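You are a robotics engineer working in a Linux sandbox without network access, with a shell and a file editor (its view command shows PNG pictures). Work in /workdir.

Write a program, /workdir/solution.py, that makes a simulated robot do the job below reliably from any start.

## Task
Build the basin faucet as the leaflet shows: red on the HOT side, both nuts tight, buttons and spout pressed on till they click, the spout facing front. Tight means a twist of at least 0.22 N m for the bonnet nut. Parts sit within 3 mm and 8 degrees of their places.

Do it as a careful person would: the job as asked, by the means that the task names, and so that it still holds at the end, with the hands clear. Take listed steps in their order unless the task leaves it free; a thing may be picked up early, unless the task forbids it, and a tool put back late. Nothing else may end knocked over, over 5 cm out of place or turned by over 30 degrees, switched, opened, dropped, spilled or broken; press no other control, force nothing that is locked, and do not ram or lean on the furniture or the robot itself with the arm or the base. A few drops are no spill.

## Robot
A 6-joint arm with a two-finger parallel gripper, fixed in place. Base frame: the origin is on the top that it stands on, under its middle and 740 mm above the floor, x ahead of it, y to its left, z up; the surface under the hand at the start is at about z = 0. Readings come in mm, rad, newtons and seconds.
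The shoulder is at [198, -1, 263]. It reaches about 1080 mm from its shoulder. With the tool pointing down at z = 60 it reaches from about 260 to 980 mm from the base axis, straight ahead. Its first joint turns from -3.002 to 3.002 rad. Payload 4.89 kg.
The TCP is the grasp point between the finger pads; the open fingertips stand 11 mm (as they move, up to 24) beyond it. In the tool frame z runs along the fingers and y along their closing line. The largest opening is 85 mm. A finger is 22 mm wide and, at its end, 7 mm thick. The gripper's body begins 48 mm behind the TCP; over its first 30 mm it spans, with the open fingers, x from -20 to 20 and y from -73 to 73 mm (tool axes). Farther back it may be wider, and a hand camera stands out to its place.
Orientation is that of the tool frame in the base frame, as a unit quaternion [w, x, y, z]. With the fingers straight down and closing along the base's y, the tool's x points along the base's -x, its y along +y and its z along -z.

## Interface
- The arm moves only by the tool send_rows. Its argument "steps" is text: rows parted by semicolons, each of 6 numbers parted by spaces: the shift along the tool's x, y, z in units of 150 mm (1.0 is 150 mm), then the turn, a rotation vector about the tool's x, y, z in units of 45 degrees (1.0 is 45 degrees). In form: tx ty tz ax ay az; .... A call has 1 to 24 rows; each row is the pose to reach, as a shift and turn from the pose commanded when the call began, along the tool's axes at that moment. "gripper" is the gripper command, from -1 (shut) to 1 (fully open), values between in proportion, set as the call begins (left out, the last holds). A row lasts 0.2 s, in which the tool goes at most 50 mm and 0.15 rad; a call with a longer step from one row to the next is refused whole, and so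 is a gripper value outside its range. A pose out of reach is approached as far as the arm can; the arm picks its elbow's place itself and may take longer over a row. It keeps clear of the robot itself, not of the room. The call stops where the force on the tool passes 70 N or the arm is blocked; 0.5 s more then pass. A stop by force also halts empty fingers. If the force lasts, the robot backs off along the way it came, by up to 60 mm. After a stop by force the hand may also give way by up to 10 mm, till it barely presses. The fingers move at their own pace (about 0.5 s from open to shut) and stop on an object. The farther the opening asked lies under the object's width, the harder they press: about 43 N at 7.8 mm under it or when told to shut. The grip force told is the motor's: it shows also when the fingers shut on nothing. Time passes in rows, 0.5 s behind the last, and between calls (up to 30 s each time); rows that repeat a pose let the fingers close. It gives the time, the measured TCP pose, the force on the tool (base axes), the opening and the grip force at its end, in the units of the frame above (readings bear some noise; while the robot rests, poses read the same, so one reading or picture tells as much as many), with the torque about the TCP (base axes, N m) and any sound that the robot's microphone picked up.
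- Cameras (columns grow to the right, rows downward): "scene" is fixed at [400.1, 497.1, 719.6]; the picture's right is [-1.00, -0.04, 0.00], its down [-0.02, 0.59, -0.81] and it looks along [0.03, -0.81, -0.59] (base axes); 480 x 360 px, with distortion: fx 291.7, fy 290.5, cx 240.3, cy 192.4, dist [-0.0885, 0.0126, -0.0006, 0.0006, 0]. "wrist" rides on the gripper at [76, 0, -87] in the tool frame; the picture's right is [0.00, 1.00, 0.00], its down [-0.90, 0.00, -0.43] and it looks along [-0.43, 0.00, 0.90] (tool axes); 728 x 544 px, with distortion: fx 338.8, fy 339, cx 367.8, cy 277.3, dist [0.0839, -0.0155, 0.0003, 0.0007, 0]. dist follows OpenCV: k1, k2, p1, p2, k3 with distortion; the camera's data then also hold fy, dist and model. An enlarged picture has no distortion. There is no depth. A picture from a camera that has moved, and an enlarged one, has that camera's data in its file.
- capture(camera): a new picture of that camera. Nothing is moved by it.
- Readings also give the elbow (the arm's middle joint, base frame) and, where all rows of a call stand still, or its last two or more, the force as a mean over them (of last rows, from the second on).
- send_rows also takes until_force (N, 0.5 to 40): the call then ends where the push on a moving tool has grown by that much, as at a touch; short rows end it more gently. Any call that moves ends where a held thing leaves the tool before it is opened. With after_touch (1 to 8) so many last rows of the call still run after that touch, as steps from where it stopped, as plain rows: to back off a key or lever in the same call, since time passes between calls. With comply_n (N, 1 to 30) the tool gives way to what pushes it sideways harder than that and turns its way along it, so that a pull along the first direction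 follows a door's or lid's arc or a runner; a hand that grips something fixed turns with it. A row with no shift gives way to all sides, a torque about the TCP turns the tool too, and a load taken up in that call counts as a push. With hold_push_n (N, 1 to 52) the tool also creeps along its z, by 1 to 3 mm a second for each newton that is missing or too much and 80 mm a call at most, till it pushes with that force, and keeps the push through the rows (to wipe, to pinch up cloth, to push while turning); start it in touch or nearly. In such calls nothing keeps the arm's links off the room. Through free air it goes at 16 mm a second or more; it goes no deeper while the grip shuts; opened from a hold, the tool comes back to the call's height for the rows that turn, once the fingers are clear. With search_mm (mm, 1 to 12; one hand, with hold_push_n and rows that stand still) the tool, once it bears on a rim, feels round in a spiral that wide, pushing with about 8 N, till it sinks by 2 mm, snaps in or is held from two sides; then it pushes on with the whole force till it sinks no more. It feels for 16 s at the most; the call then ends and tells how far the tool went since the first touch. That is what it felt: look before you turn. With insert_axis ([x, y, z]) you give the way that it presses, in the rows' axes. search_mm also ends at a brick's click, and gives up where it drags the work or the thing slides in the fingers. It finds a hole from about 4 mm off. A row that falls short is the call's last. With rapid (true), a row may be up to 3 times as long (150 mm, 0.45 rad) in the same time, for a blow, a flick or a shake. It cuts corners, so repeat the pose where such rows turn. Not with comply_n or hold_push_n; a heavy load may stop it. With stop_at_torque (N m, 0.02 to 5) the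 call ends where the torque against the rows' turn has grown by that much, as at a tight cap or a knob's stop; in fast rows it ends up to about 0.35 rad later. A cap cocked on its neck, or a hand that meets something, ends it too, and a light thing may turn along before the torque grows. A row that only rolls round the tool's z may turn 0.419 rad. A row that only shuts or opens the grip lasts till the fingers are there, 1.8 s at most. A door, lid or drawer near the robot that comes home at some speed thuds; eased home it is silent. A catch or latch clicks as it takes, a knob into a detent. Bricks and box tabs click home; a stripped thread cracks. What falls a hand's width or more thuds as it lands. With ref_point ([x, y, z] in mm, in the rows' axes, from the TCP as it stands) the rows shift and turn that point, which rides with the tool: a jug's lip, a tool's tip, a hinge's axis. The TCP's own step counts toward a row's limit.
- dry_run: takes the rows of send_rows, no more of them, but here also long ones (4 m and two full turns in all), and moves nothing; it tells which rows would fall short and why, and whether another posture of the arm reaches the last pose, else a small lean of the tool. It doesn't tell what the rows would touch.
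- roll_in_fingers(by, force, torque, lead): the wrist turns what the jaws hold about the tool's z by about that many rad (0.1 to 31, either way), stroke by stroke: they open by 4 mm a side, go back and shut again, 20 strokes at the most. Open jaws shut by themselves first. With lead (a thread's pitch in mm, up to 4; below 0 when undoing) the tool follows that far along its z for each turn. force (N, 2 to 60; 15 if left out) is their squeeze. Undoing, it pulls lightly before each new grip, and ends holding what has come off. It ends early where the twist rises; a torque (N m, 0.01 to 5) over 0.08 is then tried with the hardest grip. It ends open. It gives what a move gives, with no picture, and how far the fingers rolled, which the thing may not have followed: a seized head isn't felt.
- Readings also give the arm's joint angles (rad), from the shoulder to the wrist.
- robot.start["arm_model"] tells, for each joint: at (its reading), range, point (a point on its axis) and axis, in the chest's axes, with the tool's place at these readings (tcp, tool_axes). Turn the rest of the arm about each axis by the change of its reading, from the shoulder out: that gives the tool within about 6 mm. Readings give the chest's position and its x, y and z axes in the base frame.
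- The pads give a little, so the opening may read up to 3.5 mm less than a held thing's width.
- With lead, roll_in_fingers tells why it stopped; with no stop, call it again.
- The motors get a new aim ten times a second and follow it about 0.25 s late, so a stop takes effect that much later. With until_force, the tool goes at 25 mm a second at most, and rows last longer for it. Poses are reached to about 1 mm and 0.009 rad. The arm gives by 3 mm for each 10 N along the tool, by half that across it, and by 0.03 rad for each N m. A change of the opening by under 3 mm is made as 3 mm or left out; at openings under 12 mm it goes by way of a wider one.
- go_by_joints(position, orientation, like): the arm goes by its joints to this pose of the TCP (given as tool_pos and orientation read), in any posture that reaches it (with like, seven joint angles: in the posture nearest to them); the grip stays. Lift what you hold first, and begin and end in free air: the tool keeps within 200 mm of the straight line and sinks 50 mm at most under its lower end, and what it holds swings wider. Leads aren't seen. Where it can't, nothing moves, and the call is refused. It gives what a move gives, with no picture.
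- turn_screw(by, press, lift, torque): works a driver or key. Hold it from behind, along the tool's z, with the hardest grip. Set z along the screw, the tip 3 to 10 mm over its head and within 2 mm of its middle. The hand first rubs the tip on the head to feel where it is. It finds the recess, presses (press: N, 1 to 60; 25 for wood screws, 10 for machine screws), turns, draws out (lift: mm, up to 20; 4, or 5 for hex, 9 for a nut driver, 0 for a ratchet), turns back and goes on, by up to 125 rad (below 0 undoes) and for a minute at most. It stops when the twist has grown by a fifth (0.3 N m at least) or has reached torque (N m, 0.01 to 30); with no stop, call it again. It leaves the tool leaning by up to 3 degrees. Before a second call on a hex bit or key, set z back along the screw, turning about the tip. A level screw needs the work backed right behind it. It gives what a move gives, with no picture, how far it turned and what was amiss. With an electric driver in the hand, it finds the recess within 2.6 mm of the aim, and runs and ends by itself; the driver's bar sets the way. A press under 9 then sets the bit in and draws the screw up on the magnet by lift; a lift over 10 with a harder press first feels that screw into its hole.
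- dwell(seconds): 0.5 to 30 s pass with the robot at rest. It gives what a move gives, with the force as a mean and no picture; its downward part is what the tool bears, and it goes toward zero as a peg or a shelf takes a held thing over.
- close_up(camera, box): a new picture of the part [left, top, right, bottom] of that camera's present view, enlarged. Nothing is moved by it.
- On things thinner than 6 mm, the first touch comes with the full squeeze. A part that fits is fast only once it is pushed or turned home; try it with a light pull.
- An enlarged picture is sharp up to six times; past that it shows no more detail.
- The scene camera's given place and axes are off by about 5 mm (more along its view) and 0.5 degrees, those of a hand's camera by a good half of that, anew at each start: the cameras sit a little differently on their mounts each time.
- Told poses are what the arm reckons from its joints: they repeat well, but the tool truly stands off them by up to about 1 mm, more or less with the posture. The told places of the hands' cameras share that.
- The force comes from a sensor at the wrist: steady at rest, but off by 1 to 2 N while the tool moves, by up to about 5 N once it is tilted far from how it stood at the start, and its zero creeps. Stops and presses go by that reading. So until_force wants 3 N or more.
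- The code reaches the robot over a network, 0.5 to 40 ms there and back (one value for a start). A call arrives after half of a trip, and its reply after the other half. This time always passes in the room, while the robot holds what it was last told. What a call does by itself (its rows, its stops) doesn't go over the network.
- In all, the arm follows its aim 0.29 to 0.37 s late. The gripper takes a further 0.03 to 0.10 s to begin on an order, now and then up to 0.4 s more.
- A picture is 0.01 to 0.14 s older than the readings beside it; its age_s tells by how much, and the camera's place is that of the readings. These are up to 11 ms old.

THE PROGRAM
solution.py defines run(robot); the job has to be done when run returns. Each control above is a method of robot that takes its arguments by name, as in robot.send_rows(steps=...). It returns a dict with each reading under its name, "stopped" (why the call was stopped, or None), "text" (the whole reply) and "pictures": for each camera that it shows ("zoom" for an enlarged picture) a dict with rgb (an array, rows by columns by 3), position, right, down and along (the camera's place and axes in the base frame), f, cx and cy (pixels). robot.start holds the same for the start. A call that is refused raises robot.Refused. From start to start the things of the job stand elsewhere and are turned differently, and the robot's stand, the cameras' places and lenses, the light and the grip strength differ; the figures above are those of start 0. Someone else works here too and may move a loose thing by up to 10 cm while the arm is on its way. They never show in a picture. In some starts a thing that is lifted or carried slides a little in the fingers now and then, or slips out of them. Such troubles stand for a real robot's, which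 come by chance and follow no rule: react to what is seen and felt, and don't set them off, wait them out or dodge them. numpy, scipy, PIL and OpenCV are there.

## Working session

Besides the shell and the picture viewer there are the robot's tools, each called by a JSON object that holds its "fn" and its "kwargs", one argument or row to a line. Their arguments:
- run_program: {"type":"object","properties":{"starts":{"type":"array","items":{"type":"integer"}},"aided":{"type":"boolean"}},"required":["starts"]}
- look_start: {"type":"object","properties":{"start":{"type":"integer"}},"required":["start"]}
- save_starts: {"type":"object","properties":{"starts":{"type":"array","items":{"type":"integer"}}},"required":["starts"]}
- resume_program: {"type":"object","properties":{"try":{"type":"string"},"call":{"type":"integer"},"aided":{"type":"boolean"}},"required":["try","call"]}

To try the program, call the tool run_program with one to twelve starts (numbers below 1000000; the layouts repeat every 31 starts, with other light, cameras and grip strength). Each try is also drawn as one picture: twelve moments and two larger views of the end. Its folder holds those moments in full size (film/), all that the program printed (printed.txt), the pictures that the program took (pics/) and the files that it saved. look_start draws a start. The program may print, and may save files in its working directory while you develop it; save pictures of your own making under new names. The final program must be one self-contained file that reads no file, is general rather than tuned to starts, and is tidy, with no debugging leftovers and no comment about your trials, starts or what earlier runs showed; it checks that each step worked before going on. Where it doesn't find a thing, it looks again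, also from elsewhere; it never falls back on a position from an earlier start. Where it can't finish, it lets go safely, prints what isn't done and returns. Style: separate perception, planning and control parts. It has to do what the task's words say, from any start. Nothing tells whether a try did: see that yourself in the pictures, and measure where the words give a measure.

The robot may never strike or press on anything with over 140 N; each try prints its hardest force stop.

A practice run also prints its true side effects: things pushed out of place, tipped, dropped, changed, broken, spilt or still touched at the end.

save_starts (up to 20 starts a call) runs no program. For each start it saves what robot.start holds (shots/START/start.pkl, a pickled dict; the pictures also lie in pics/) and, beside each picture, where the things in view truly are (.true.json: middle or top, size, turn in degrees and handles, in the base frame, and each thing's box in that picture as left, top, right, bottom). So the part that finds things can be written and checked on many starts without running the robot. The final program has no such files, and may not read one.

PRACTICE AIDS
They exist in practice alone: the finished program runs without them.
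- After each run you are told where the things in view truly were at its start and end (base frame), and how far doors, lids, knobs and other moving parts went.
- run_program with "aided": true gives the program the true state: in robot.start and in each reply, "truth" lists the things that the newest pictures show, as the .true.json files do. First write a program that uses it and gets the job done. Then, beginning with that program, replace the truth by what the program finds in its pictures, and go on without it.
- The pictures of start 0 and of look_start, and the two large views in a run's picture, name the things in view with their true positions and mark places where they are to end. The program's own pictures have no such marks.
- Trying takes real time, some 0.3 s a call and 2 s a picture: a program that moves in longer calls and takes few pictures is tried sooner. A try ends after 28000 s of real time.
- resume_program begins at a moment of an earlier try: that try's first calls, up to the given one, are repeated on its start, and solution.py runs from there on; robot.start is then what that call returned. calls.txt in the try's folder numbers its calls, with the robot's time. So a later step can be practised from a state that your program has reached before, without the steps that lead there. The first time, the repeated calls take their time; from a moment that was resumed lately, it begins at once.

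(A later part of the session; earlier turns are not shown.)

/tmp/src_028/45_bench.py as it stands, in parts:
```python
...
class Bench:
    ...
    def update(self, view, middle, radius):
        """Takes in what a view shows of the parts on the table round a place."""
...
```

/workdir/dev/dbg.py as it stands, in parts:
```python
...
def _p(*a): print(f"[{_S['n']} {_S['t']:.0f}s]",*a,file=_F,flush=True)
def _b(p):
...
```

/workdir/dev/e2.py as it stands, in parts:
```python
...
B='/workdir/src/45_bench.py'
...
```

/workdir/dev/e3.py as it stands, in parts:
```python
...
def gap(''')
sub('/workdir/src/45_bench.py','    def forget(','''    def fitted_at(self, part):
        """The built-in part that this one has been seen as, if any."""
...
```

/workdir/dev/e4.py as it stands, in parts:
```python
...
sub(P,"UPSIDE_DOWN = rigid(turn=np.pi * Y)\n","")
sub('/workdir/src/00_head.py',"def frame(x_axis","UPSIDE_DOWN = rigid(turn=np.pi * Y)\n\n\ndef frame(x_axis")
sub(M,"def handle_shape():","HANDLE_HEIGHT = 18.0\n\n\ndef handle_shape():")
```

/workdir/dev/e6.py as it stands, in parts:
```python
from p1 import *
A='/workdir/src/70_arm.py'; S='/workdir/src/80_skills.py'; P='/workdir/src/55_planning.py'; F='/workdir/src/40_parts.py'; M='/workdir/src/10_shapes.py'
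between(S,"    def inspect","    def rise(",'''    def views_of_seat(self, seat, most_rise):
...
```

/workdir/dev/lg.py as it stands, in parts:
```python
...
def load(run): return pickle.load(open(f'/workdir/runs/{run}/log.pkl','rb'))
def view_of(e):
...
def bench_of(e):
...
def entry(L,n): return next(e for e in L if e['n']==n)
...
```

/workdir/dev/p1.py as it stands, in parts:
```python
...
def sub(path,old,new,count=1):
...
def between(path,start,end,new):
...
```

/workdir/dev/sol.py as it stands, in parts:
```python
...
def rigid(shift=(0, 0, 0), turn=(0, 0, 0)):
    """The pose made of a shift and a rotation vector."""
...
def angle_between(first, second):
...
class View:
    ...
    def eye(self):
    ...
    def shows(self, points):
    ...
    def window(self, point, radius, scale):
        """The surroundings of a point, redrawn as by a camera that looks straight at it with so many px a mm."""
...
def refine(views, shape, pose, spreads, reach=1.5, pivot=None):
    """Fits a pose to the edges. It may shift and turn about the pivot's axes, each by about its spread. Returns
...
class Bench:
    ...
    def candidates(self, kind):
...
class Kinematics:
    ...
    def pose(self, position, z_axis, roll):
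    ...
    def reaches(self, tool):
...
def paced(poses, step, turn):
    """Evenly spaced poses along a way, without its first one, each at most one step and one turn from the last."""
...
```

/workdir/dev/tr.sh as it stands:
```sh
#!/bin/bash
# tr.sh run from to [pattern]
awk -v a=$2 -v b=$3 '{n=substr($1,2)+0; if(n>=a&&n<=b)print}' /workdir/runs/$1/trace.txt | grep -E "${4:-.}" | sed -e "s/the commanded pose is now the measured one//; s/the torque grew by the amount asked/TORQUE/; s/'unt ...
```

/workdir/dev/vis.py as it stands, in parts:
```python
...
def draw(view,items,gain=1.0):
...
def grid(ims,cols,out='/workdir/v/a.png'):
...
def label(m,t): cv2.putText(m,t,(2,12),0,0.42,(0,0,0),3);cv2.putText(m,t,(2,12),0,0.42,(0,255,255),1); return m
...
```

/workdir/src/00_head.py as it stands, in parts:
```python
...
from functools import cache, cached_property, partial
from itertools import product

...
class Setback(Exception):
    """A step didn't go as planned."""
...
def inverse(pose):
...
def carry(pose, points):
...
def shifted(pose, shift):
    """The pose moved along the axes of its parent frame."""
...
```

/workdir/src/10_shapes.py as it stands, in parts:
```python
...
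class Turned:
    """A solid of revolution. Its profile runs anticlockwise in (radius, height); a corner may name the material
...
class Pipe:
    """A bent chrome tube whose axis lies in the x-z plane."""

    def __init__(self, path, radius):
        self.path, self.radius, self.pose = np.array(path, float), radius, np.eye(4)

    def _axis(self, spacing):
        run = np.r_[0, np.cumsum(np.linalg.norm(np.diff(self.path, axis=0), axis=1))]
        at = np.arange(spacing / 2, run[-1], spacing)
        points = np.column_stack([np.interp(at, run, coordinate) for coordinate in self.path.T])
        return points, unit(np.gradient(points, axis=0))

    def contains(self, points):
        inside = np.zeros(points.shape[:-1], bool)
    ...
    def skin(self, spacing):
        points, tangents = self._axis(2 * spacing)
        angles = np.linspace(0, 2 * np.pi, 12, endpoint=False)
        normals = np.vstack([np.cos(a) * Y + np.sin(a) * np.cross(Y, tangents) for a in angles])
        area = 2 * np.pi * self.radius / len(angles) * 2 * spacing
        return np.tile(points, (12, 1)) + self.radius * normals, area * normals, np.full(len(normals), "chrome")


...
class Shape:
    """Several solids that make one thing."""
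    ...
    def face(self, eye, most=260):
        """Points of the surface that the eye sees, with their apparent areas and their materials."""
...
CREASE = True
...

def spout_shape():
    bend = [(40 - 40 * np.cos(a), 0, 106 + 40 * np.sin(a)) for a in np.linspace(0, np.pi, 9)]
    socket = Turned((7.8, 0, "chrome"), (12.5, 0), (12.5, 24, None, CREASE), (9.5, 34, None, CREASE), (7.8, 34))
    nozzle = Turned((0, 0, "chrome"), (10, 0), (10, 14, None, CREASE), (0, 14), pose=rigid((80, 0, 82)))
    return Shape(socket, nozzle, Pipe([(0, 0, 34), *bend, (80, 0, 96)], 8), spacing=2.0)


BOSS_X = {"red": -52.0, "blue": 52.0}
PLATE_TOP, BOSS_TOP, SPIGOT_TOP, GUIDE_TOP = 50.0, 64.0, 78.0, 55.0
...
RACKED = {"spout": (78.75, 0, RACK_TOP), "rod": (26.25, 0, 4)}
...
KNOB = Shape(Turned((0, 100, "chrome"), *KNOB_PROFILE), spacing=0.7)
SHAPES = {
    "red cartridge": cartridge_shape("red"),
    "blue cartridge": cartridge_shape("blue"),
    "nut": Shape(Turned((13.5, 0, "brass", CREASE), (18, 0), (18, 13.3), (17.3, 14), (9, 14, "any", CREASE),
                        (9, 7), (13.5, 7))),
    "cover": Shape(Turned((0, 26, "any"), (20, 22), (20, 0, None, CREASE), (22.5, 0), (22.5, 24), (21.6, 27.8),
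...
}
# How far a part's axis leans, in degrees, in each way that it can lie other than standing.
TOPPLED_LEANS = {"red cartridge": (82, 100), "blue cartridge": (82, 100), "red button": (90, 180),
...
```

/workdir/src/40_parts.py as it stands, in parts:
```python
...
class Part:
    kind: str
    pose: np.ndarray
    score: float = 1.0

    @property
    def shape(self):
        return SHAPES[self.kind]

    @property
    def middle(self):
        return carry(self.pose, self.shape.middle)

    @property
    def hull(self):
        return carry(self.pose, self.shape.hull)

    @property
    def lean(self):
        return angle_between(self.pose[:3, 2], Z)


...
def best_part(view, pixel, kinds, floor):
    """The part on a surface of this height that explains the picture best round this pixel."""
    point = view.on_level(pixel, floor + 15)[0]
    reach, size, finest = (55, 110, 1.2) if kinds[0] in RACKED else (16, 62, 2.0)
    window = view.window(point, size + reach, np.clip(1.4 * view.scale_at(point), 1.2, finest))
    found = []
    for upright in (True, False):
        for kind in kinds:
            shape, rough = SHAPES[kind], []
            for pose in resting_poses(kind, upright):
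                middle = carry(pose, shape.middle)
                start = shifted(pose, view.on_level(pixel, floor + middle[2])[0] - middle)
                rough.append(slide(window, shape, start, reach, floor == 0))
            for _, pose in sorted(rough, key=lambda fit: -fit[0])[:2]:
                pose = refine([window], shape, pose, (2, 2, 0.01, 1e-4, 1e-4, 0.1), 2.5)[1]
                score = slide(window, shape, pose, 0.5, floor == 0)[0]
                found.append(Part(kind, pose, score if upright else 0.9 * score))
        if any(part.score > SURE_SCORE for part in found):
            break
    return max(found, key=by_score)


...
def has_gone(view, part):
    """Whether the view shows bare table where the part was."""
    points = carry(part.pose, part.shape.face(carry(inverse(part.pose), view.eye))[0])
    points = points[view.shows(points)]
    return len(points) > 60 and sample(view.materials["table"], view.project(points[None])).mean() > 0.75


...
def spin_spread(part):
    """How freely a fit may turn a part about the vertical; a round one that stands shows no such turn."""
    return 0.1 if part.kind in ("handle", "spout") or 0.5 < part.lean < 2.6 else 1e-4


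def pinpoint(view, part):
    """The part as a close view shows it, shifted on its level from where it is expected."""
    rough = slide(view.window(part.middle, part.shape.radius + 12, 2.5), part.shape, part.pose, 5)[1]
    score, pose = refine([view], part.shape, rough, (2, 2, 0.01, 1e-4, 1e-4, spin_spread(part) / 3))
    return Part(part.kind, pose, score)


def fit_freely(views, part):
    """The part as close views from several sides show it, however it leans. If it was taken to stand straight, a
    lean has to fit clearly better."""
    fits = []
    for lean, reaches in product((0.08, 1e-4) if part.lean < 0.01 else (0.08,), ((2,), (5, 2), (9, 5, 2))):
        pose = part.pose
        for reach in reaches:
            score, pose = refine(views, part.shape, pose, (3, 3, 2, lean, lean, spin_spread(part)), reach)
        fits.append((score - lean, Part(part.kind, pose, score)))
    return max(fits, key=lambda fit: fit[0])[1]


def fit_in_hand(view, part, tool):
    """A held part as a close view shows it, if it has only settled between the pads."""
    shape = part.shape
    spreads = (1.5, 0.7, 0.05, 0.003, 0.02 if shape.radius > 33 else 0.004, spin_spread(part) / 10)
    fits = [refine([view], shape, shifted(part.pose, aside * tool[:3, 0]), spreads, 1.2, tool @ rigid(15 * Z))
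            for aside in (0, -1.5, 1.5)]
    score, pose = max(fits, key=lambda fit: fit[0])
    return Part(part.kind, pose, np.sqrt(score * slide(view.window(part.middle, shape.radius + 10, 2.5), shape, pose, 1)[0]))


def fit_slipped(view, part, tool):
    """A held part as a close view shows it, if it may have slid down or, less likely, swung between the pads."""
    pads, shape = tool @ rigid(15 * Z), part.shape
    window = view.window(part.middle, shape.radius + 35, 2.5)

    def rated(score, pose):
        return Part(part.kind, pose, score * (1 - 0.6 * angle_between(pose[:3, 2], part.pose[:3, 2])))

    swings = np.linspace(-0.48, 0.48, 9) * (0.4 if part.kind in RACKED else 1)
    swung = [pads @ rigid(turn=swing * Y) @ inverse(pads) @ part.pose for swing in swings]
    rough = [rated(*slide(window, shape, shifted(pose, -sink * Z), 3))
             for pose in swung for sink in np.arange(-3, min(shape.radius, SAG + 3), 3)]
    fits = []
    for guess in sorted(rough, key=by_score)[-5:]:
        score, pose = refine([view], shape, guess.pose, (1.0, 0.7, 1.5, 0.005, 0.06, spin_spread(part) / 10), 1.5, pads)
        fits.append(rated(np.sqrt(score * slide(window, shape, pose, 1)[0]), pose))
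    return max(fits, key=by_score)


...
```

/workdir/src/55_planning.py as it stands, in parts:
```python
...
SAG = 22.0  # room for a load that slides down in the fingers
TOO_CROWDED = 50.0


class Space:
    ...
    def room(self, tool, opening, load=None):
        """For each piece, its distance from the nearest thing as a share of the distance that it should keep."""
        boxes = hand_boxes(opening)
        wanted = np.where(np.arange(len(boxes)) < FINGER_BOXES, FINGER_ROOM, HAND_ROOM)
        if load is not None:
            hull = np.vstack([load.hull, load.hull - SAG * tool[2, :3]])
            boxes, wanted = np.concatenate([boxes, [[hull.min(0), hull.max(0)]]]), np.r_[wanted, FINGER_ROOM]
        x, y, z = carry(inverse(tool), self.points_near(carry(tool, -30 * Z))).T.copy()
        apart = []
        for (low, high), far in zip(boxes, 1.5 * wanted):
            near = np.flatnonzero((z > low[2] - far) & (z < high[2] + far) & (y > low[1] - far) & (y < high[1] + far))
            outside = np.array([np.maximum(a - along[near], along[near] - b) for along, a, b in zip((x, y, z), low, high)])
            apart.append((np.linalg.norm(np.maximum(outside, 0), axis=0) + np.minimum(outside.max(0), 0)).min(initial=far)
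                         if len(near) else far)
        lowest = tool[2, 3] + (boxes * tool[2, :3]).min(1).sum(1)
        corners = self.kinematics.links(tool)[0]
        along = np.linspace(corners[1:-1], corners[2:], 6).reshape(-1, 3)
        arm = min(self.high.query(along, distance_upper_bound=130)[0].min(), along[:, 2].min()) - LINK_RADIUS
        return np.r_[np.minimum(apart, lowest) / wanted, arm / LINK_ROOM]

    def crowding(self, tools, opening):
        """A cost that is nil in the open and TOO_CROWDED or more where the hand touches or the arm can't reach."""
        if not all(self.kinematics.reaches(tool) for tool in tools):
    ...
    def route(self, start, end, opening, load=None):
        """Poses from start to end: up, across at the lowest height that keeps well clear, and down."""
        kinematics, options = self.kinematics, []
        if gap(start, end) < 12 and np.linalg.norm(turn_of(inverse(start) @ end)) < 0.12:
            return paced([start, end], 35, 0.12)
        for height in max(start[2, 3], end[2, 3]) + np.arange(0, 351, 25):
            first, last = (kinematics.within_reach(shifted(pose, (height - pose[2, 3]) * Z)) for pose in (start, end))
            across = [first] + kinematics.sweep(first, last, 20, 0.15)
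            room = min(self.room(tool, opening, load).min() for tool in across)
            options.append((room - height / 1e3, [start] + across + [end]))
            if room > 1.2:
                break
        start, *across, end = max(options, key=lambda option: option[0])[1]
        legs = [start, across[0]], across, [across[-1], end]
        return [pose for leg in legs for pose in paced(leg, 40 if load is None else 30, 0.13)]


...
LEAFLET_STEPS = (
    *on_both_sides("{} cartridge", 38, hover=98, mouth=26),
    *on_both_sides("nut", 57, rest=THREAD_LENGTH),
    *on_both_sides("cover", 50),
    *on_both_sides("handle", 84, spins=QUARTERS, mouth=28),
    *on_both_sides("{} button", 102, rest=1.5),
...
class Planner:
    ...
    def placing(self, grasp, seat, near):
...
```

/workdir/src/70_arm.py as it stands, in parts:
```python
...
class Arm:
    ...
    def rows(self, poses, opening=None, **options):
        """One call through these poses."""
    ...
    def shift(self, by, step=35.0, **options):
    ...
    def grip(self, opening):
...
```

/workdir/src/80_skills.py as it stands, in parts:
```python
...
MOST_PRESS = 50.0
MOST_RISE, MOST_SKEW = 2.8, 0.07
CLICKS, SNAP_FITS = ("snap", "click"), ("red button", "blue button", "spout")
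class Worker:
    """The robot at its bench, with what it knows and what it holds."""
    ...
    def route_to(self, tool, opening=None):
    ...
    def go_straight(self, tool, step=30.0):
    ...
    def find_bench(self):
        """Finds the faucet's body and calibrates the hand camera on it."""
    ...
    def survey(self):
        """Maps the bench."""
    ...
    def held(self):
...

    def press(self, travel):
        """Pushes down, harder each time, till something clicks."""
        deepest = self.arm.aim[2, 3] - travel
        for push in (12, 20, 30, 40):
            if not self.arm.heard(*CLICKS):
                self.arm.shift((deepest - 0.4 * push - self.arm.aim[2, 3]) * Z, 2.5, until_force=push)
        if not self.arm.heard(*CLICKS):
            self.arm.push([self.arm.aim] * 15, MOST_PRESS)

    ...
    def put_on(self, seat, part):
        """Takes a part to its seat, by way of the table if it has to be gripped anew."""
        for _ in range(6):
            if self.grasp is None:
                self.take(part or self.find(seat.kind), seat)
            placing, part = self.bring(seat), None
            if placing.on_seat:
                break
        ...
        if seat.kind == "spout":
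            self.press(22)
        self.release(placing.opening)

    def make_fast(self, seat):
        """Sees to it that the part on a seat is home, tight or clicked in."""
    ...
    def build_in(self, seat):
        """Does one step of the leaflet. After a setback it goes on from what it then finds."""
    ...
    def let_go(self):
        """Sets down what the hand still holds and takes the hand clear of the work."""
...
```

```bash
cd /workdir/dev; cat > e7.py <<'E'
from p1 import *
A='/workdir/src/70_arm.py'; S='/workdir/src/80_skills.py'; P='/workdir/src/55_planning.py'; F='/workdir/src/40_parts.py'; M='/workdir/src/10_shapes.py'
sub('/workdir/src/00_head.py',"from itertools import product","from itertools import product, takewhile")
sub(P,"TOO_CROWDED = 50.0\n","CARRY_HEIGHT = 60.0  # above the low parts, wherever they may have been moved to\nTOO_CROWDED = 50.0\n")
sub(P,'''        legs = [start, across[0]], across, [across[-1], end]
        return [pose for leg in legs for pose in paced(leg, 40 if load is None else 30, 0.13)]
''','''        if load is not None:
            across = self.kept_low(across, opening, load)
        legs = [start, across[0]], across, [across[-1], end]
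        return [pose for leg in legs for pose in paced(leg, 40 if load is None else 30, 0.13)]

    def kept_low(self, tools, opening, load):
        """A level way, lowered wherever that is clear, so that the load isn't carried higher than it has to be."""
        def deepest(tool):
            def clear(dip):
                lowered = shifted(tool, -dip * Z)
                return self.kinematics.reaches(lowered) and self.room(lowered, opening, load).min() > 1.2

            most = carry(tool, load.hull)[:, 2].min() - CARRY_HEIGHT
            return max(takewhile(clear, np.linspace(0, max(most, 0), 8)), default=0)

        dips, places = [*map(deepest, tools[:-1]), 0], [tool[:2, 3] for tool in tools]
        return [shifted(tool, -dip * Z) for tool, dip in zip(tools, (dips + 1.5 * cdist(places, places)).min(1))]
''')
sub(S,"MOST_RISE, MOST_SKEW = 2.8","MOST_RISE, MOST_SKEW = 3.2")
sub(S,'''            self.press(22)
        self.release''','''            self.press(22)
        elif seat.kind == "rod":
            self.lean_rod(placing.pose)
        self.release''')
sub(S,'''    def press(self, travel):''','''    def lean_rod(self, pose):
        """Sets the rod against one side of its guide, where it stays upright instead of tipping across."""
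        off_axis = (carry(self.held().pose, KNOB.middle) - pose[:3, 3]) * [1, 1, 0]
        self.go_straight(shifted(self.arm.aim, 3 * Z))
        self.go_straight(shifted(self.arm.aim, 4 * self.arm.aim[:3, 1] - off_axis))
        self.arm.shift(-6 * Z, 3, until_force=5)

    def press(self, travel):''')
E
python e7.py; cat > x_fault.py <<'E'

# ---- fault injection: FAULTS = {step index: [faults]}
import random as _rnd
_PLAN={'cur':[]}
_mv=Worker.travel
def _travel(self,tool,opening=None):
    arm=self.arm
    if self.grasp and _PLAN['cur'] and self.grasp.can_fit:
        f=_PLAN['cur'].pop(0)
        if f=='drop' or isinstance(f,tuple):
            way=self.route_to(tool,opening); k=max(2,int(len(way)*(f[0] if isinstance(f,tuple) else _R.uniform(0.15,0.85))))
            arm.rows(way[:min(k,24)],None)
            arm.rows(paced([arm.aim,way[min(min(k,24)+2,len(way)-1)]],30,0.13),self.grasp.closed_to+14)
            _p('INJECT drop',_b(self.held().pose[:3,3]))
            arm.rows([arm.aim]*4); arm.grip(0); arm.stopped='the held thing left the tool'
            raise Setback('the arm stopped on its way (injected)')
        if f:
            _p('INJECT slide',f)
            self.grasp.load=Part(self.grasp.load.kind,inverse(arm.pose)@shifted(self.held().pose,f*Z))
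    _mv(self,tool,opening)
Worker.travel=_travel
def _run(robot):
    global _R
    _R=_rnd.Random(int(abs(robot.start['tool_pos'][0])*10)+SEED)
    w=Worker(robot); w.find_bench(); w.survey()
    for i,seat in enumerate(LEAFLET_STEPS):
        if i not in FAULTS: continue
        _PLAN['cur']=list(FAULTS[i])
        try: w.build_in(seat)
        except Setback as e:
            print('FAILED',e)
            try: w.let_go()
            except Setback as e: print('letgo',e)
    w.let_go()
E
cat > /tmp/f.py <<'E'
SEED=1
FAULTS={10:[],11:['drop'],12:['drop']}
E
cd ..; dev/mk.sh dev/dbg.py /tmp/f.py dev/x_fault.py
```

```text
(no output)
```

{"fn": "run_program", "kwargs": {
  "starts": [7,1],
  "aided": true
}}

```text
start 7: the program ran to its end; ended at 1372 s after 598 calls; force stops 0; side effects: none; picture: runs/030_start7/film.png
truly, at the start (base frame, mm): valve cartridge middle [813.0, -169.0, 37.0], turned -164.0 degrees; trim cover middle [518.0, -86.0, 17.0], turned 45.0 degrees; cross handle middle [253.0, -316.0, 9.0], turned -171.0 degrees; valve cartridge middle [835.0, -439.0, 37.0], turned -3.0 degrees; trim cover middle [343.0, -266.0, 17.0], turned 129.0 degrees; cross handle middle [278.0, -141.0, 9.0], turned -83.0 degrees; spout seal middle [881.0, 14.0, 5.0], turned 174.0 degrees; lift rod middle [725.0, -292.0, 63.0], turned 156.0 degrees; bonnet nut middle [689.0, -26.0, 7.0], turned -7.0 degrees; index button middle [420.0, -276.0, 8.0], turned 106.0 degrees; bonnet nut middle [731.0, -109.0, 7.0], turned -131.0 degrees; index button middle [478.0, -250.0, 8.0], turned -161.0 degrees; swan spout middle [659.0, -308.0, 98.0], turned -24.0 degrees; valve rack middle [749.0, -302.0, 22.0], turned 156.0 degrees; leaflet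 middle [526.0, -504.0, 133.0], turned 179.0 degrees
truly, at the end (base frame, mm): valve cartridge middle [813.0, -169.0, 37.0], turned -164.0 degrees; trim cover middle [518.0, -86.0, 17.0], turned 45.0 degrees; cross handle middle [253.0, -316.0, 9.0], turned -171.0 degrees; valve cartridge middle [835.0, -439.0, 37.0], turned -3.0 degrees; trim cover middle [343.0, -266.0, 17.0], turned 129.0 degrees; cross handle middle [278.0, -141.0, 9.0], turned -83.0 degrees; spout seal middle [550.0, -154.0, 55.0], turned 137.0 degrees; lift rod middle [630.0, -242.0, 18.0], turned 20.0 degrees; bonnet nut middle [689.0, -26.0, 7.0], turned -7.0 degrees; index button middle [420.0, -276.0, 8.0], turned 106.0 degrees; bonnet nut middle [731.0, -109.0, 7.0], turned -131.0 degrees; index button middle [478.0, -250.0, 8.0], turned -161.0 degrees; swan spout middle [425.0, 63.0, 11.0], turned 154.0 degrees; valve rack middle [748.0, -302.0, 22.0], turned 156.0 degrees; leaflet middle [526.0, -504.0, 133.0], turned 179.0 degrees
spout: the arm stopped on its way (injected)
spout: the spout is no longer where it was
spout: the spout couldn't be taken in a way to fit it
spout: there is no room to take the spout
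spout: there is no room to take the spout
spout: there is no room to take the spout
spout: the spout is no longer where it was
FAILED the spout failed 7 times
lift rod: the arm stopped on its way (injected)
lift rod: there is no room to take the rod
lift rod: there is no room to take the rod
lift rod: there is no room to take the rod
lift rod: there is no room to take the rod
lift rod: there is no room to take the rod
lift rod: there is no room to take the rod
FAILED the lift rod failed 7 times

start 1: the program ran to its end; ended at 4022 s after 662 calls; force stops 0; side effects: none; picture: runs/030_start1/film.png
truly, at the start (base frame, mm): valve cartridge middle [580.0, -123.0, 37.0], turned 59.0 degrees; trim cover middle [428.0, -368.0, 17.0], turned 88.0 degrees; cross handle middle [264.0, -181.0, 9.0], turned -160.0 degrees; valve cartridge middle [822.0, -244.0, 37.0], turned 150.0 degrees; trim cover middle [423.0, -123.0, 17.0], turned 161.0 degrees; cross handle middle [510.0, -348.0, 9.0], turned 17.0 degrees; spout seal middle [920.0, -327.0, 5.0], turned 37.0 degrees; lift rod middle [652.0, -330.0, 63.0], turned 174.0 degrees; bonnet nut middle [636.0, -64.0, 7.0], turned 99.0 degrees; index button middle [129.0, -346.0, 8.0], turned 134.0 degrees; bonnet nut middle [797.0, -106.0, 7.0], turned -108.0 degrees; index button middle [234.0, -251.0, 8.0], turned -43.0 degrees; swan spout middle [594.0, -366.0, 98.0], turned -6.0 degrees; leaflet middle [520.0, -548.0, 133.0], turned 178.0 degrees
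truly, at the end (base frame, mm): valve cartridge middle [580.0, -123.0, 37.0], turned 59.0 degrees; trim cover middle [428.0, -368.0, 17.0], turned 88.0 degrees; cross handle middle [264.0, -181.0, 9.0], turned -160.0 degrees; valve cartridge middle [822.0, -244.0, 37.0], turned 150.0 degrees; trim cover middle [423.0, -123.0, 17.0], turned 161.0 degrees; cross handle middle [510.0, -348.0, 9.0], turned 17.0 degrees; spout seal middle [500.0, -204.0, 55.0], turned 31.0 degrees; lift rod middle [474.0, 77.0, 4.0], turned 26.0 degrees; bonnet nut middle [636.0, -64.0, 7.0], turned 99.0 degrees; bonnet nut middle [797.0, -106.0, 7.0], turned -108.0 degrees; swan spout middle [589.0, -465.0, 42.0], turned -92.0 degrees; leaflet middle [518.0, -551.0, 133.0], turned 178.0 degrees; valve rack middle [679.0, -332.0, 22.0], turned 174.0 degrees
spout: the arm stopped on its way (injected)
spout: no spout was found
spout: no spout was found
spout: no spout was found
spout: no spout was found
spout: no spout was found
spout: no spout was found
FAILED the spout failed 7 times
lift rod: the arm stopped on its way (injected)
lift rod: there is no room to take the rod
lift rod: there is no room to take the rod
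lift rod: there is no room to take the rod
lift rod: there is no room to take the rod
lift rod: there is no room to take the rod
lift rod: there is no room to take the rod
FAILED the lift rod failed 7 times
```

```bash
cd /workdir; W=240 dev/tr.sh 030_start7 60 330 'SETBACK|INJECT|grasps|bring|search|check_load|set_down|odd|fit_|pinp' | head -70
```

```text
[60 116s] pinpoint -> spout@[-126.5 109. 22.9] lean2.9 q0.65 
[64 123s] fit_in_hand -> spout@[-126.1 109.5 22.8] lean2.4 q0.50 
[64 123s] fit_slipped -> spout@[-126. 109.6 21.2] lean3.1 q0.49 (5.2s)
[64 123s] check_load 3.50 -> True (5.8s)
[67 136s] INJECT drop [-39.8 27.6 96.4]
[69 138s] SETBACK the arm stopped on its way (injected)
[80 163s] odd [(' spout', (-439.8, 92.9), [-5.0, 27.0], 92, 161.0)]
[82 167s] odd [(' spout', (-439.8, 92.9), [-5.0, 27.0], 92, 161.0)]
[84 173s] odd [(' spout', (-439.8, 92.9), [-5.0, 27.0], 92, 161.0)]
[86 178s] odd [(' spout', (-439.8, 92.9), [-5.0, 27.0], 92, 161.0)]
[88 191s] odd [(' spout', (-439.8, 92.9), [-5.0, 27.0], 92, 161.0)]
[90 207s] odd [(' spout', (-439.8, 92.9), [-5.0, 27.0], 92, 161.0)]
[90 207s] search spout [ 549.67 -114.83 288. ] -> None (39.4s)
[93 226s] odd [(' spout', (-439.8, 92.9), [-5.0, 27.0], 92, 161.0)]
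[94 226s] pinpoint -> spout@[-523.2 71.6 12.9] lean91.5 q0.32 
[99 243s] fit_freely -> spout@[-523.7 75.8 11.8] lean91.2 q0.28 
[99 243s] grasps spout@[-523.7 75.8 11.8] lean91.2 q0.46 spout -> [Grasp(c42.7 o34 w16 fit1 tilt72 [-70.08 0. 43.29]), Grasp(c44.6 o34 w16 fit1 tilt72 [-76.08 0. 43.29]), Grasp(c46.7 o34 w16 fit1 tilt72 [-82.08 0. 45.15])] 
[102 248s] pinpoint -> spout@[-523.6 76. 11.8] lean91.2 q0.26 
[106 254s] fit_in_hand -> spout@[-525. 76.7 12.4] lean91.3 q0.30 
[106 254s] fit_slipped -> spout@[-520.6 75.3 14.1] lean91.9 q0.55 (2.8s)
[106 254s] check_load 3.50 -> False (3.2s)
[110 268s] bring spout -> Placing(c26.4 o34 seat0 [ -40. -240. 12.5]) 
[113 273s] set_down Placing(c26.4 o34 seat0 [ -40. -240. 12.5]) -> None 
[115 275s] odd [(' spout', (37.4, -200.9), [-5.0, 27.0], 92, 169.0)]
[116 275s] pinpoint -> spout@[ -39.4 -239.5 13.3] lean91.5 q0.34 
[120 289s] fit_freely -> spout@[ -39.9 -239.5 12.9] lean91.7 q0.38 
[120 289s] grasps spout@[ -39.9 -239.5 12.9] lean91.7 q0.41 spout -> [Grasp(c41.9 o34 w16 fit1 tilt72 [-70.08 0. 43.29]), Grasp(c43.1 o34 w16 fit1 tilt90 [-80. -0. 18.57]), Grasp(c43.2 o34 w16 fit1 tilt72 [-76.08 -0. 43.67])] (3.0s)
[123 297s] pinpoint -> spout@[ -40.3 -239.2 12.9] lean91.7 q0.56 
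[127 303s] fit_in_hand -> spout@[ -40.6 -239.7 12.7] lean91.5 q0.47 
[127 303s] fit_slipped -> spout@[ -40.7 -239.8 14. ] lean92.2 q0.51 (3.0s)
[127 303s] check_load 3.50 -> True (3.4s)
[130 311s] bring spout -> Placing(c26.2 o34 seat0 [ 40. -240. 12.5]) 
[133 316s] set_down Placing(c26.2 o34 seat0 [ 40. -240. 12.5]) -> None 
[135 318s] odd [(' spout', (124.4, -222.8), [-5.0, 27.0], 92, 154.0)]
[136 318s] pinpoint -> spout@[ 39.2 -229.5 13.3] lean91.5 q0.29 
[140 331s] fit_freely -> spout@[ 39.2 -231. 3.4] lean87.5 q0.29 
[140 331s] grasps spout@[ 39.2 -231. 3.4] lean87.5 q0.41 spout -> [Grasp(c95.5 o34 w16 fit1 tilt90 [-80. -0. 18.57]), Grasp(c95.6 o34 w16 fit1 tilt90 [80. -0. 18.57]), Grasp(c95.8 o34 w16 fit1 tilt90 [-86. -0. 18.57])] 
[143 337s] pinpoint -> spout@[ 39. -232.8 3.4] lean87.5 q0.28 
[147 341s] fit_in_hand -> spout@[ 40.9 -233.9 5.6] lean88.9 q0.43 
[147 341s] fit_slipped -> spout@[ 40.7 -233.2 13.9] lean92.3 q0.55 (2.2s)
[147 341s] check_load 3.50 -> True (2.5s)
[150 347s] bring spout -> Placing(c25.8 o34 seat0 [ 40. -240. 12.5]) 
[153 352s] set_down Placing(c25.8 o34 seat0 [ 40. -240. 12.5]) -> None 
[155 354s] odd [(' spout', (125.4, -221.8), [-5.0, 27.0], 92, 154.0)]
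[156 354s] pinpoint -> spout@[ 39.3 -231.7 13.3] lean91.5 q0.32 
[160 367s] fit_freely -> spout@[ 40.2 -239.4 14.1] lean91.6 q0.47 
[160 367s] grasps spout@[ 40.2 -239.4 14.1] lean91.6 q0.42 spout -> [Grasp(c41.3 o34 w16 fit1 tilt72 [-70.08 0. 43.29]), Grasp(c41.6 o34 w16 fit1 tilt72 [70.08 -0. 43.29]), Grasp(c42.3 o34 w16 fit1 tilt72 [-76.08 0. 43.61])] (2.6s)
[163 374s] pinpoint -> spout@[ 40.5 -239.5 14.1] lean91.6 q0.53 
[167 379s] fit_in_hand -> spout@[ 40.4 -239.5 14.3] lean91.7 q0.48 
[167 379s] fit_slipped -> spout@[ 40.1 -239.4 14.1] lean92.0 q0.51 (3.3s)
[167 379s] check_load 3.50 -> True (3.8s)
[170 387s] bring spout -> Placing(c26.1 o34 seat0 [ 40. -240. 12.5]) 
[173 392s] set_down Placing(c26.1 o34 seat0 [ 40. -240. 12.5]) -> None 
[175 394s] odd [(' spout', (124.4, -221.8), [-5.0, 27.0], 92, 154.0)]
[176 394s] pinpoint -> spout@[ 38.5 -229.8 13.3] lean91.5 q0.27 
[180 408s] fit_freely -> spout@[ 38.8 -231.1 2.9] lean87.2 q0.29 
[180 408s] grasps spout@[ 38.8 -231.1 2.9] lean87.2 q0.38 spout -> [Grasp(c95.7 o34 w16 fit1 tilt90 [-80. -0. 18.57]), Grasp(c95.8 o34 w16 fit1 tilt90 [80. -0. 18.57]), Grasp(c96.0 o34 w16 fit1 tilt90 [-86. -0. 18.57])] 
[183 413s] pinpoint -> spout@[ 38.7 -232.1 2.9] lean87.2 q0.27 
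[187 418s] fit_in_hand -> spout@[ 40.5 -232.1 4.1] lean88.0 q0.42 
[187 418s] fit_slipped -> spout@[ 39.8 -232.9 13.5] lean92.7 q0.43 (2.4s)
[187 418s] check_load 3.50 -> True (2.7s)
[190 424s] bring spout -> Placing(c25.8 o34 seat0 [ 40. -240. 12.5]) 
[193 429s] set_down Placing(c25.8 o34 seat0 [ 40. -240. 12.5]) -> None 
[195 431s] odd [(' spout', (125.4, -222.8), [-5.0, 27.0], 92, 155.0)]
[196 431s] pinpoint -> spout@[ 39.5 -230.6 13.3] lean91.5 q0.26 
[200 444s] fit_freely -> spout@[ 39.6 -232. 5.1] lean88.0 q0.28 
[200 444s] grasps spout@[ 39.6 -232. 5.1] lean88.0 q0.41 spout -> [Grasp(c43.6 o34 w16 fit1 tilt72 [-70.08 0. 43.29]), Grasp(c43.9 o34 w16 fit1 tilt72 [70.08 -0. 43.29]), Grasp(c44.7 o34 w16 fit1 tilt90 [-80. -0. 18.57])] (1.6s)
[203 450s] pinpoint -> spout@[ 40.8 -230.9 5.1] lean88.0 q0.25 
[203 450s] SETBACK the spout is no longer where it was
[215 479s] odd [(' spout', (125.4, -222.8), [-5.0, 27.0], 92, 155.0)]
```

View /workdir/runs/030_start1/film.png

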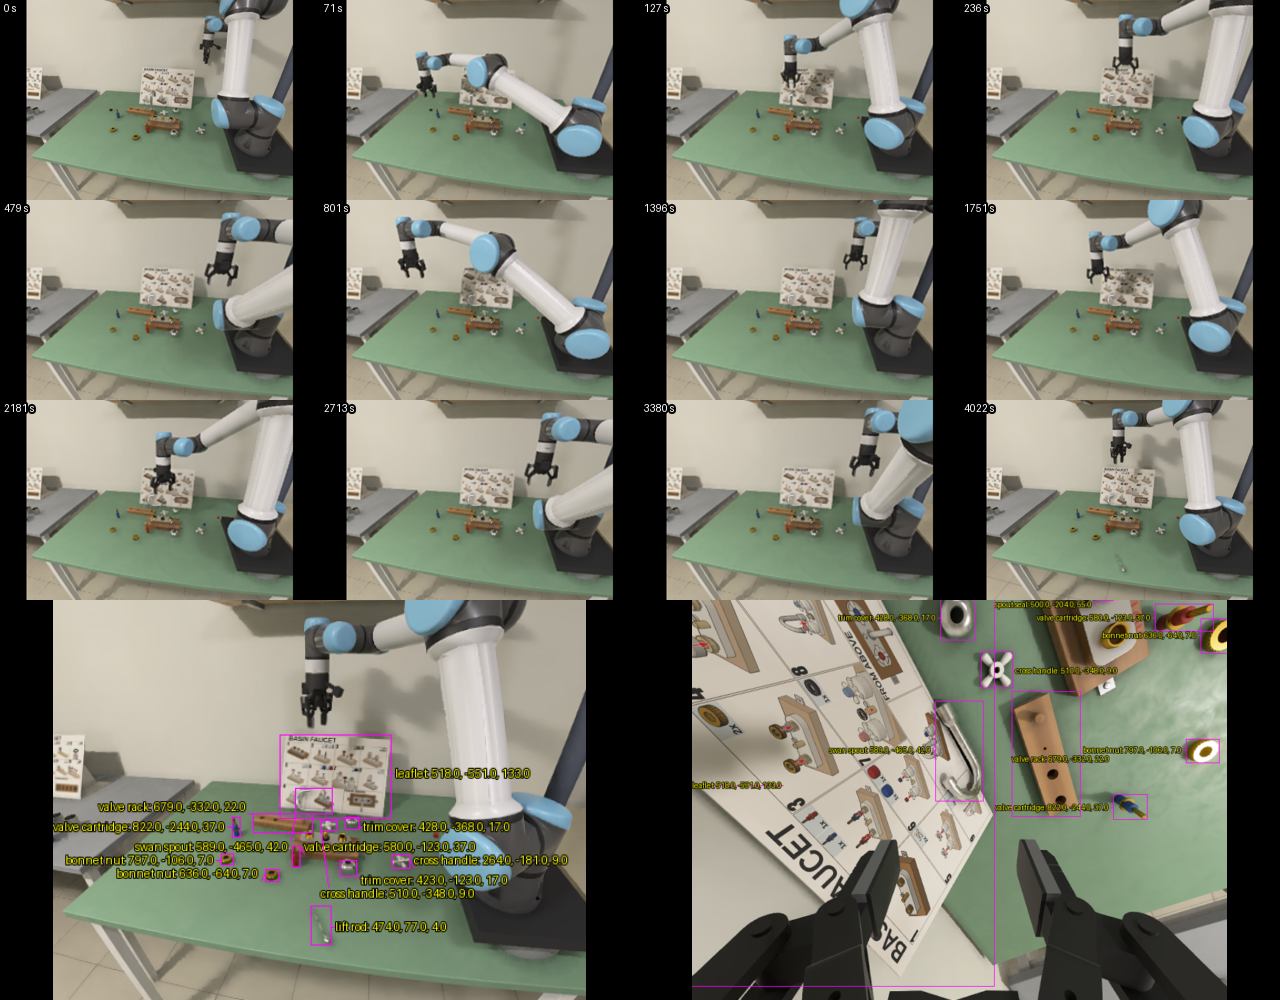

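```bash
cd /workdir/dev; cat > t17.py <<'E'
from lg import *
run=sys.argv[1]; kind=sys.argv[2]; L=load(run); ims=[]
for n in map(int,sys.argv[3:]):
    e=entry(L,n); v=view_of(e); B=bench_of(e); c=B.candidates(kind)
    p=c[0] if c else Part(kind,e['tool']@e['load'][1])
    w=v.window(p.middle,110,2.6)
    ims.append(label(draw(w,[(p.shape,p.pose)]),str(n)))
grid(ims,3)
E
python t17.py 030_start7 spout 116 118 120 123 136 138; W=200 ./tr.sh 030_start1 560 662 'SETB|INJ|odd|pinp|fit_|grasps' | head -12
```

```text
[568 3792s] odd [('ft rod', (27.6, -286.8), [-7.0, 16.0], 88, 26.0), (' spout', (-90.9, 254.5), [-12.0, 96.0], 93, -92.0)]
[569 3792s] pinpoint -> rod@[-125.2 234.3 1.9] lean87.5 q0.61 
[574 3808s] fit_freely -> rod@[-125.1 233.7 3.2] lean87.1 q0.38 
[574 3808s] grasps rod@[-125.1 233.7 3.2] lean87.1 q0.72 lift rod -> [] 
[574 3808s] SETBACK there is no room to take the rod
[590 3846s] odd [('ft rod', (27.6, -286.8), [-7.0, 16.0], 88, 26.0), (' spout', (-90.9, 254.5), [-12.0, 96.0], 93, -92.0)]
[591 3846s] pinpoint -> rod@[-124.8 234.1 1.9] lean87.5 q0.61 
[596 3863s] fit_freely -> rod@[-125.4 233.5 3.5] lean87.0 q0.43 
[596 3863s] grasps rod@[-125.4 233.5 3.5] lean87.0 q0.72 lift rod -> [] 
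[596 3863s] SETBACK there is no room to take the rod
[612 3901s] odd [('ft rod', (27.6, -286.8), [-7.0, 16.0], 88, 26.0), (' spout', (-90.9, 254.5), [-12.0, 96.0], 93, -92.0)]
[613 3901s] pinpoint -> rod@[-127.2 234.4 1.9] lean87.5 q0.62 
```

View /workdir/v/a.png

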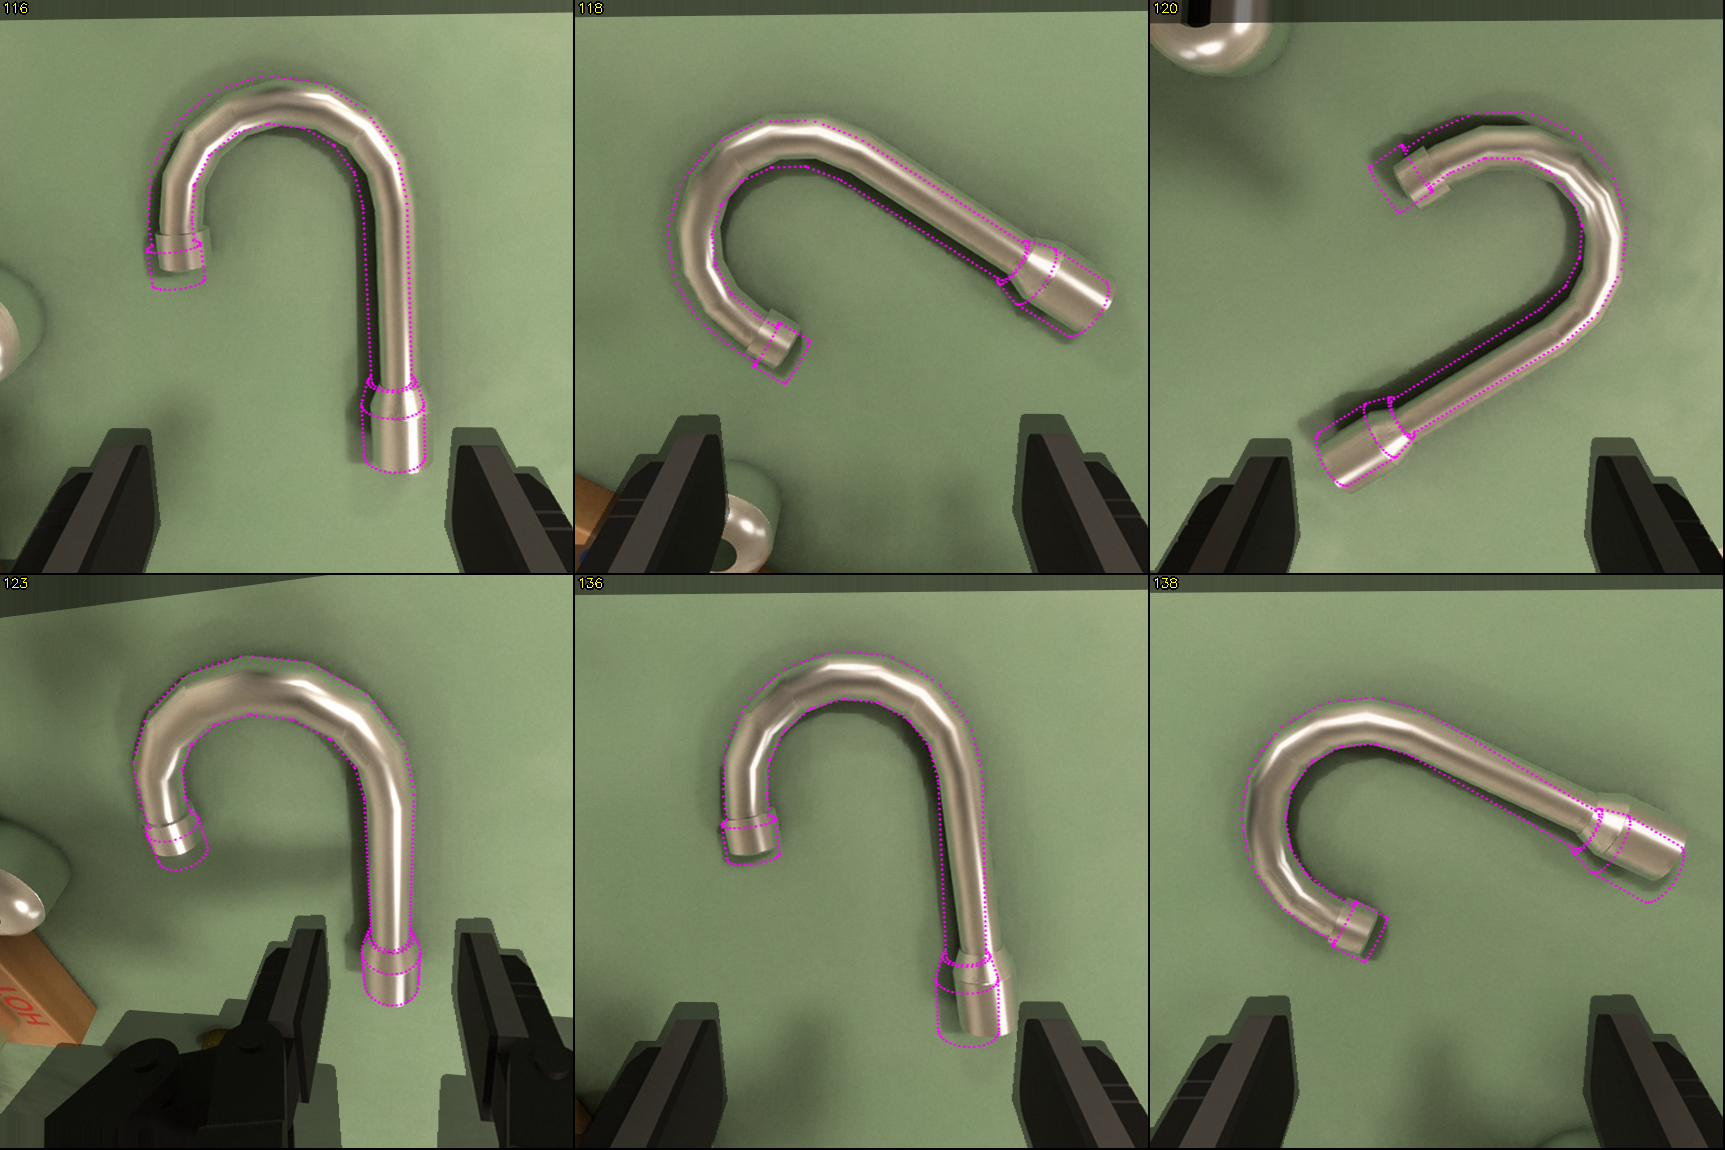

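```bash
cd /workdir/dev; cat > e8.py <<'E'
from p1 import *
A='/workdir/src/70_arm.py'; S='/workdir/src/80_skills.py'; P='/workdir/src/55_planning.py'; F='/workdir/src/40_parts.py'; M='/workdir/src/10_shapes.py'; B='/workdir/src/45_bench.py'
sub(M,'''    """A bent chrome tube whose axis lies in the x-z plane."""

    def __init__(self, path, radius):
        self.path, self.radius, self.pose = np.array(path, float), radius, np.eye(4)
''','''    """A bent tube whose axis lies in the x-z plane."""

    def __init__(self, path, radius, material):
        self.path, self.radius, self.material, self.pose = np.array(path, float), radius, material, np.eye(4)
''')
sub(M,'np.full(len(normals), "chrome")','np.full(len(normals), self.material)')
between(M,"def spout_shape","BOSS_X =",'''def spout_shape(girth=1.0, material="chrome"):
    bend = [(40 - 40 * np.cos(a), 0, 106 + 40 * np.sin(a)) for a in np.linspace(0, np.pi, 9)]
    socket = Turned((7.8 * girth, 0, material), (12.5 * girth, 0), (12.5 * girth, 24, None, CREASE),
                    (9.5 * girth, 34, None, CREASE), (7.8 * girth, 34))
    nozzle = Turned((0, 0, material), (10 * girth, 0), (10 * girth, 12, None, CREASE), (0, 12), pose=rigid((80, 0, 86)))
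    return Shape(socket, nozzle, Pipe([(0, 0, 34), *bend, (80, 0, 98)], 8 * girth, material), spacing=2.0)


''')
sub(M,"# How far a part's axis leans",'''# Lying chrome mirrors the table along its sides, so that only a bright core of it shows.
CORES = {"spout": spout_shape(0.7, "white"),
         "rod": Shape(Turned((0, 0, "white"), (1.4, 0), (1.4, 101), (4.2, 102), (4.6, 115), (2.8, 117.5), (0, 117.5)))}
# How far a part's axis leans''')
sub(F,'''    @property
    def middle(self):''','''    @property
    def look(self):
        """The shape that pictures show of it."""
        return CORES[self.kind] if self.kind in CORES and self.lean > 0.9 else self.shape

    @property
    def middle(self):''')
sub(F,"            shape, rough = SHAPES[kind], []","            shape, rough = CORES.get(kind, SHAPES[kind]), []")
sub(F,"part.shape.face(carry(inverse(part.pose)","part.look.face(carry(inverse(part.pose)")
sub(F,"part.shape.radius + 12, 2.5), part.shape, part.pose, 5)[1]\n    score, pose = refine([view], part.shape,","part.shape.radius + 12, 2.5), part.look, part.pose, 5)[1]\n    score, pose = refine([view], part.look,")
sub(F,"refine(views, part.shape, pose, (3, 3, 2","refine(views, part.look, pose, (3, 3, 2")
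sub(F,"    shape = part.shape\n    spreads","    shape = part.look\n    spreads")
sub(F,"pads, shape = tool @ rigid(15 * Z), part.shape","pads, shape = tool @ rigid(15 * Z), part.look")
sub(F,"    return 0.1 if part.kind in (\"handle\"","    return 0.1 if part.kind in (\"handle\"")
E
python e8.py; ./mk.sh; cat > t18.py <<'E'
from lg import *
run=sys.argv[1]; kind=sys.argv[2]; L=load(run); ims=[]
for e in L:
    if not e['bench'] or e['pic'].get('dist') is None or not int(sys.argv[3])<=e['n']<=int(sys.argv[4]): continue
    t=[x for x in e['truth'] or [] if kind in x['name'].split()[-1] and x['tilt']>40]
    v=view_of(e); B=bench_of(e); B.loose=[p for p in B.loose if p.kind not in RACKED or p.lean<0.5 and p.kind!=kind]
    t0=time.time(); B.update(v,v.eye,450); c=[p for p in B.loose if p.kind in RACKED and p.lean>0.5]
    print(e['n'],[(x['centre'][:2],x['yaw'],round(angle_between(v.eye-x['centre'],Z),2)) for x in t],[(p.kind,p.middle[:2].round().tolist(),round(p.score,2)) for p in c],f'{time.time()-t0:.0f}s',flush=True)
E
python t18.py 030_start7 spout 78 136 & python t18.py 030_start1 rod 545 590 > /tmp/b.txt; wait; cat /tmp/b.txt
```

```text
80 [([989.0, -253.0], 161.0, 0.91)] [] 1s
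82 [([989.0, -253.0], 161.0, 0.98)] [] 12s
84 [([989.0, -253.0], 161.0, 0.83)] [] 2s
86 [([989.0, -253.0], 161.0, 0.85)] [] 13s
88 [([989.0, -253.0], 161.0, 0.41)] [] 15s
90 [([989.0, -253.0], 161.0, 0.49)] [('spout', [990.0, -255.0], 0.59)] 8s
93 [([989.0, -253.0], 161.0, 0.48)] [('spout', [995.0, -256.0], 0.36)] 10s
115 [([512.0, 41.0], 169.0, 0.33)] [('spout', [513.0, 39.0], 0.49)] 7s
135 [([425.0, 63.0], 154.0, 0.33)] [] 6s
547 [([474.0, 77.0], 26.0, 1.12)] [('rod', [563.0, -445.0], 0.58)] 14s
568 [([474.0, 77.0], 26.0, 1.12)] [('rod', [562.0, -445.0], 0.59)] 11s
590 [([474.0, 77.0], 26.0, 1.12)] [('rod', [563.0, -444.0], 0.62)] 10s
```

```bash
cd /workdir; sed -n 1,75p src/30_overhead.py
```

```text
# =====================================================================================================================
# Perception: finding the large things by their colours
# =====================================================================================================================

# Each pattern lists places on or round a thing and the material to be seen there; "-" asks for anything else.
BODY_PATTERN = (
    ("wood", np.vstack([lattice(np.arange(-95, 96, 19), [-45, 38, 45], [28]), lattice([-97, -89, 89, 97], [-30, 0, 30], [28])])),
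    ("-wood", lattice([-73, -28, -16, 16, 28], [-18, -8, 8, 18], [PLATE_TOP])),
    ("-table", lattice(np.arange(-72, 73, 24), [-16, 0, 16], [PLATE_TOP])),
    ("table", np.vstack([lattice(np.arange(-90, 91, 30), [-72, 72], [10]), lattice([-128, 128], [-45, -28, 28, 45], [10])])),
)
BOSS_PATTERN = (("brass", np.array([x * X + 11.5 * level(a) + (BOSS_TOP - 2) * Z
                                    for x in BOSS_X.values() for a in np.arange(10) * np.pi / 5])),)
RACK_PATTERN = (
    ("wood", lattice(np.arange(-99, 100, 11), [-21, 21], [RACK_TOP])),
    ("wood", lattice([-99, -52, 0, 52, 99], [-12, 0, 12], [RACK_TOP])),
    ("-wood", lattice(np.arange(-90, 91, 15), [-41, 41], [10])),
    ("-wood", lattice([-118, 118], [-18, 0, 18], [10])),
)
LEAFLET_HALF, LEAFLET_HEIGHT, LEAFLET_LEAN, LEAFLET_DEPTH = 210.0, 265.0, 128.0, 193.0


def on_leaflet(xs, shares):
    """Points of the leaflet's face; its frame lies in the middle of the foot of that face, with y to the back."""
    return np.array([(x, share * LEAFLET_LEAN, share * LEAFLET_HEIGHT) for x in xs for share in shares])


LEAFLET_PATTERN = (
    ("white", on_leaflet(np.arange(-200, 201, 20), [0.03, 0.08])),
    ("table", lattice(np.arange(-200, 201, 20), [-9, -20], [0])),
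    ("white", on_leaflet([-203, -195], [0.03, 0.08, 0.14])),
    ("white", on_leaflet([195, 203], [0.03, 0.08, 0.14])),
    ("table", on_leaflet([-232, -220], [0.0, 0.03, 0.06])),
    ("table", on_leaflet([220, 232], [0.0, 0.03, 0.06])),
)


class Overhead:
    """Several views merged into maps of the materials on level planes."""

    def __init__(self, views, middle, radius, cell):
        self.views, self.cell = views, cell
        self.axis = np.arange(-radius, radius + 1, cell)
        self.cells = lattice(middle[0] + self.axis, middle[1] + self.axis, [0]).reshape(len(self.axis), -1, 3)
        self.layers = {}

    def layer(self, material, height):
        if material.startswith("-"):
            return 1 - self.layer(material[1:], height)
        if (material, height) not in self.layers:
            total, weight = 0.02 * 0.4, 0.02
            for view in self.views:
                points = self.cells + height * Z
                pixels = view.project(points)
                trust = sample(view.clear, pixels, cv2.BORDER_CONSTANT) * unit(view.eye - points)[..., 2] ** 4
                total, weight = total + trust * sample(view.materials[material], pixels), weight + trust
            self.layers[material, height] = (total / weight).astype(np.float32)
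        return self.layers[material, height]

    def find(self, pattern, headings, allowed, count=1):
        """The best places of a pattern among the allowed cells, as pairs of score and pose."""
        places = np.argwhere(allowed)
        if not len(places):
            return []
        scores = np.ones((len(headings), len(places)), np.float32)
        for row, angle in zip(scores, headings):
            for material, points in pattern:
                steps = (carry(rigid(turn=angle * Z), points)[:, :2] / self.cell).round().astype(int)
                seen = 0
                for step, height in zip(steps, points[:, 2]):
                    i, j = np.clip(places + step, 0, len(self.axis) - 1).T
                    seen = seen + self.layer(material, round(height))[i, j]
                row *= seen / len(points)
        found, best = [], scores.max(0)
        while len(found) < count and best.max() > 0:
```

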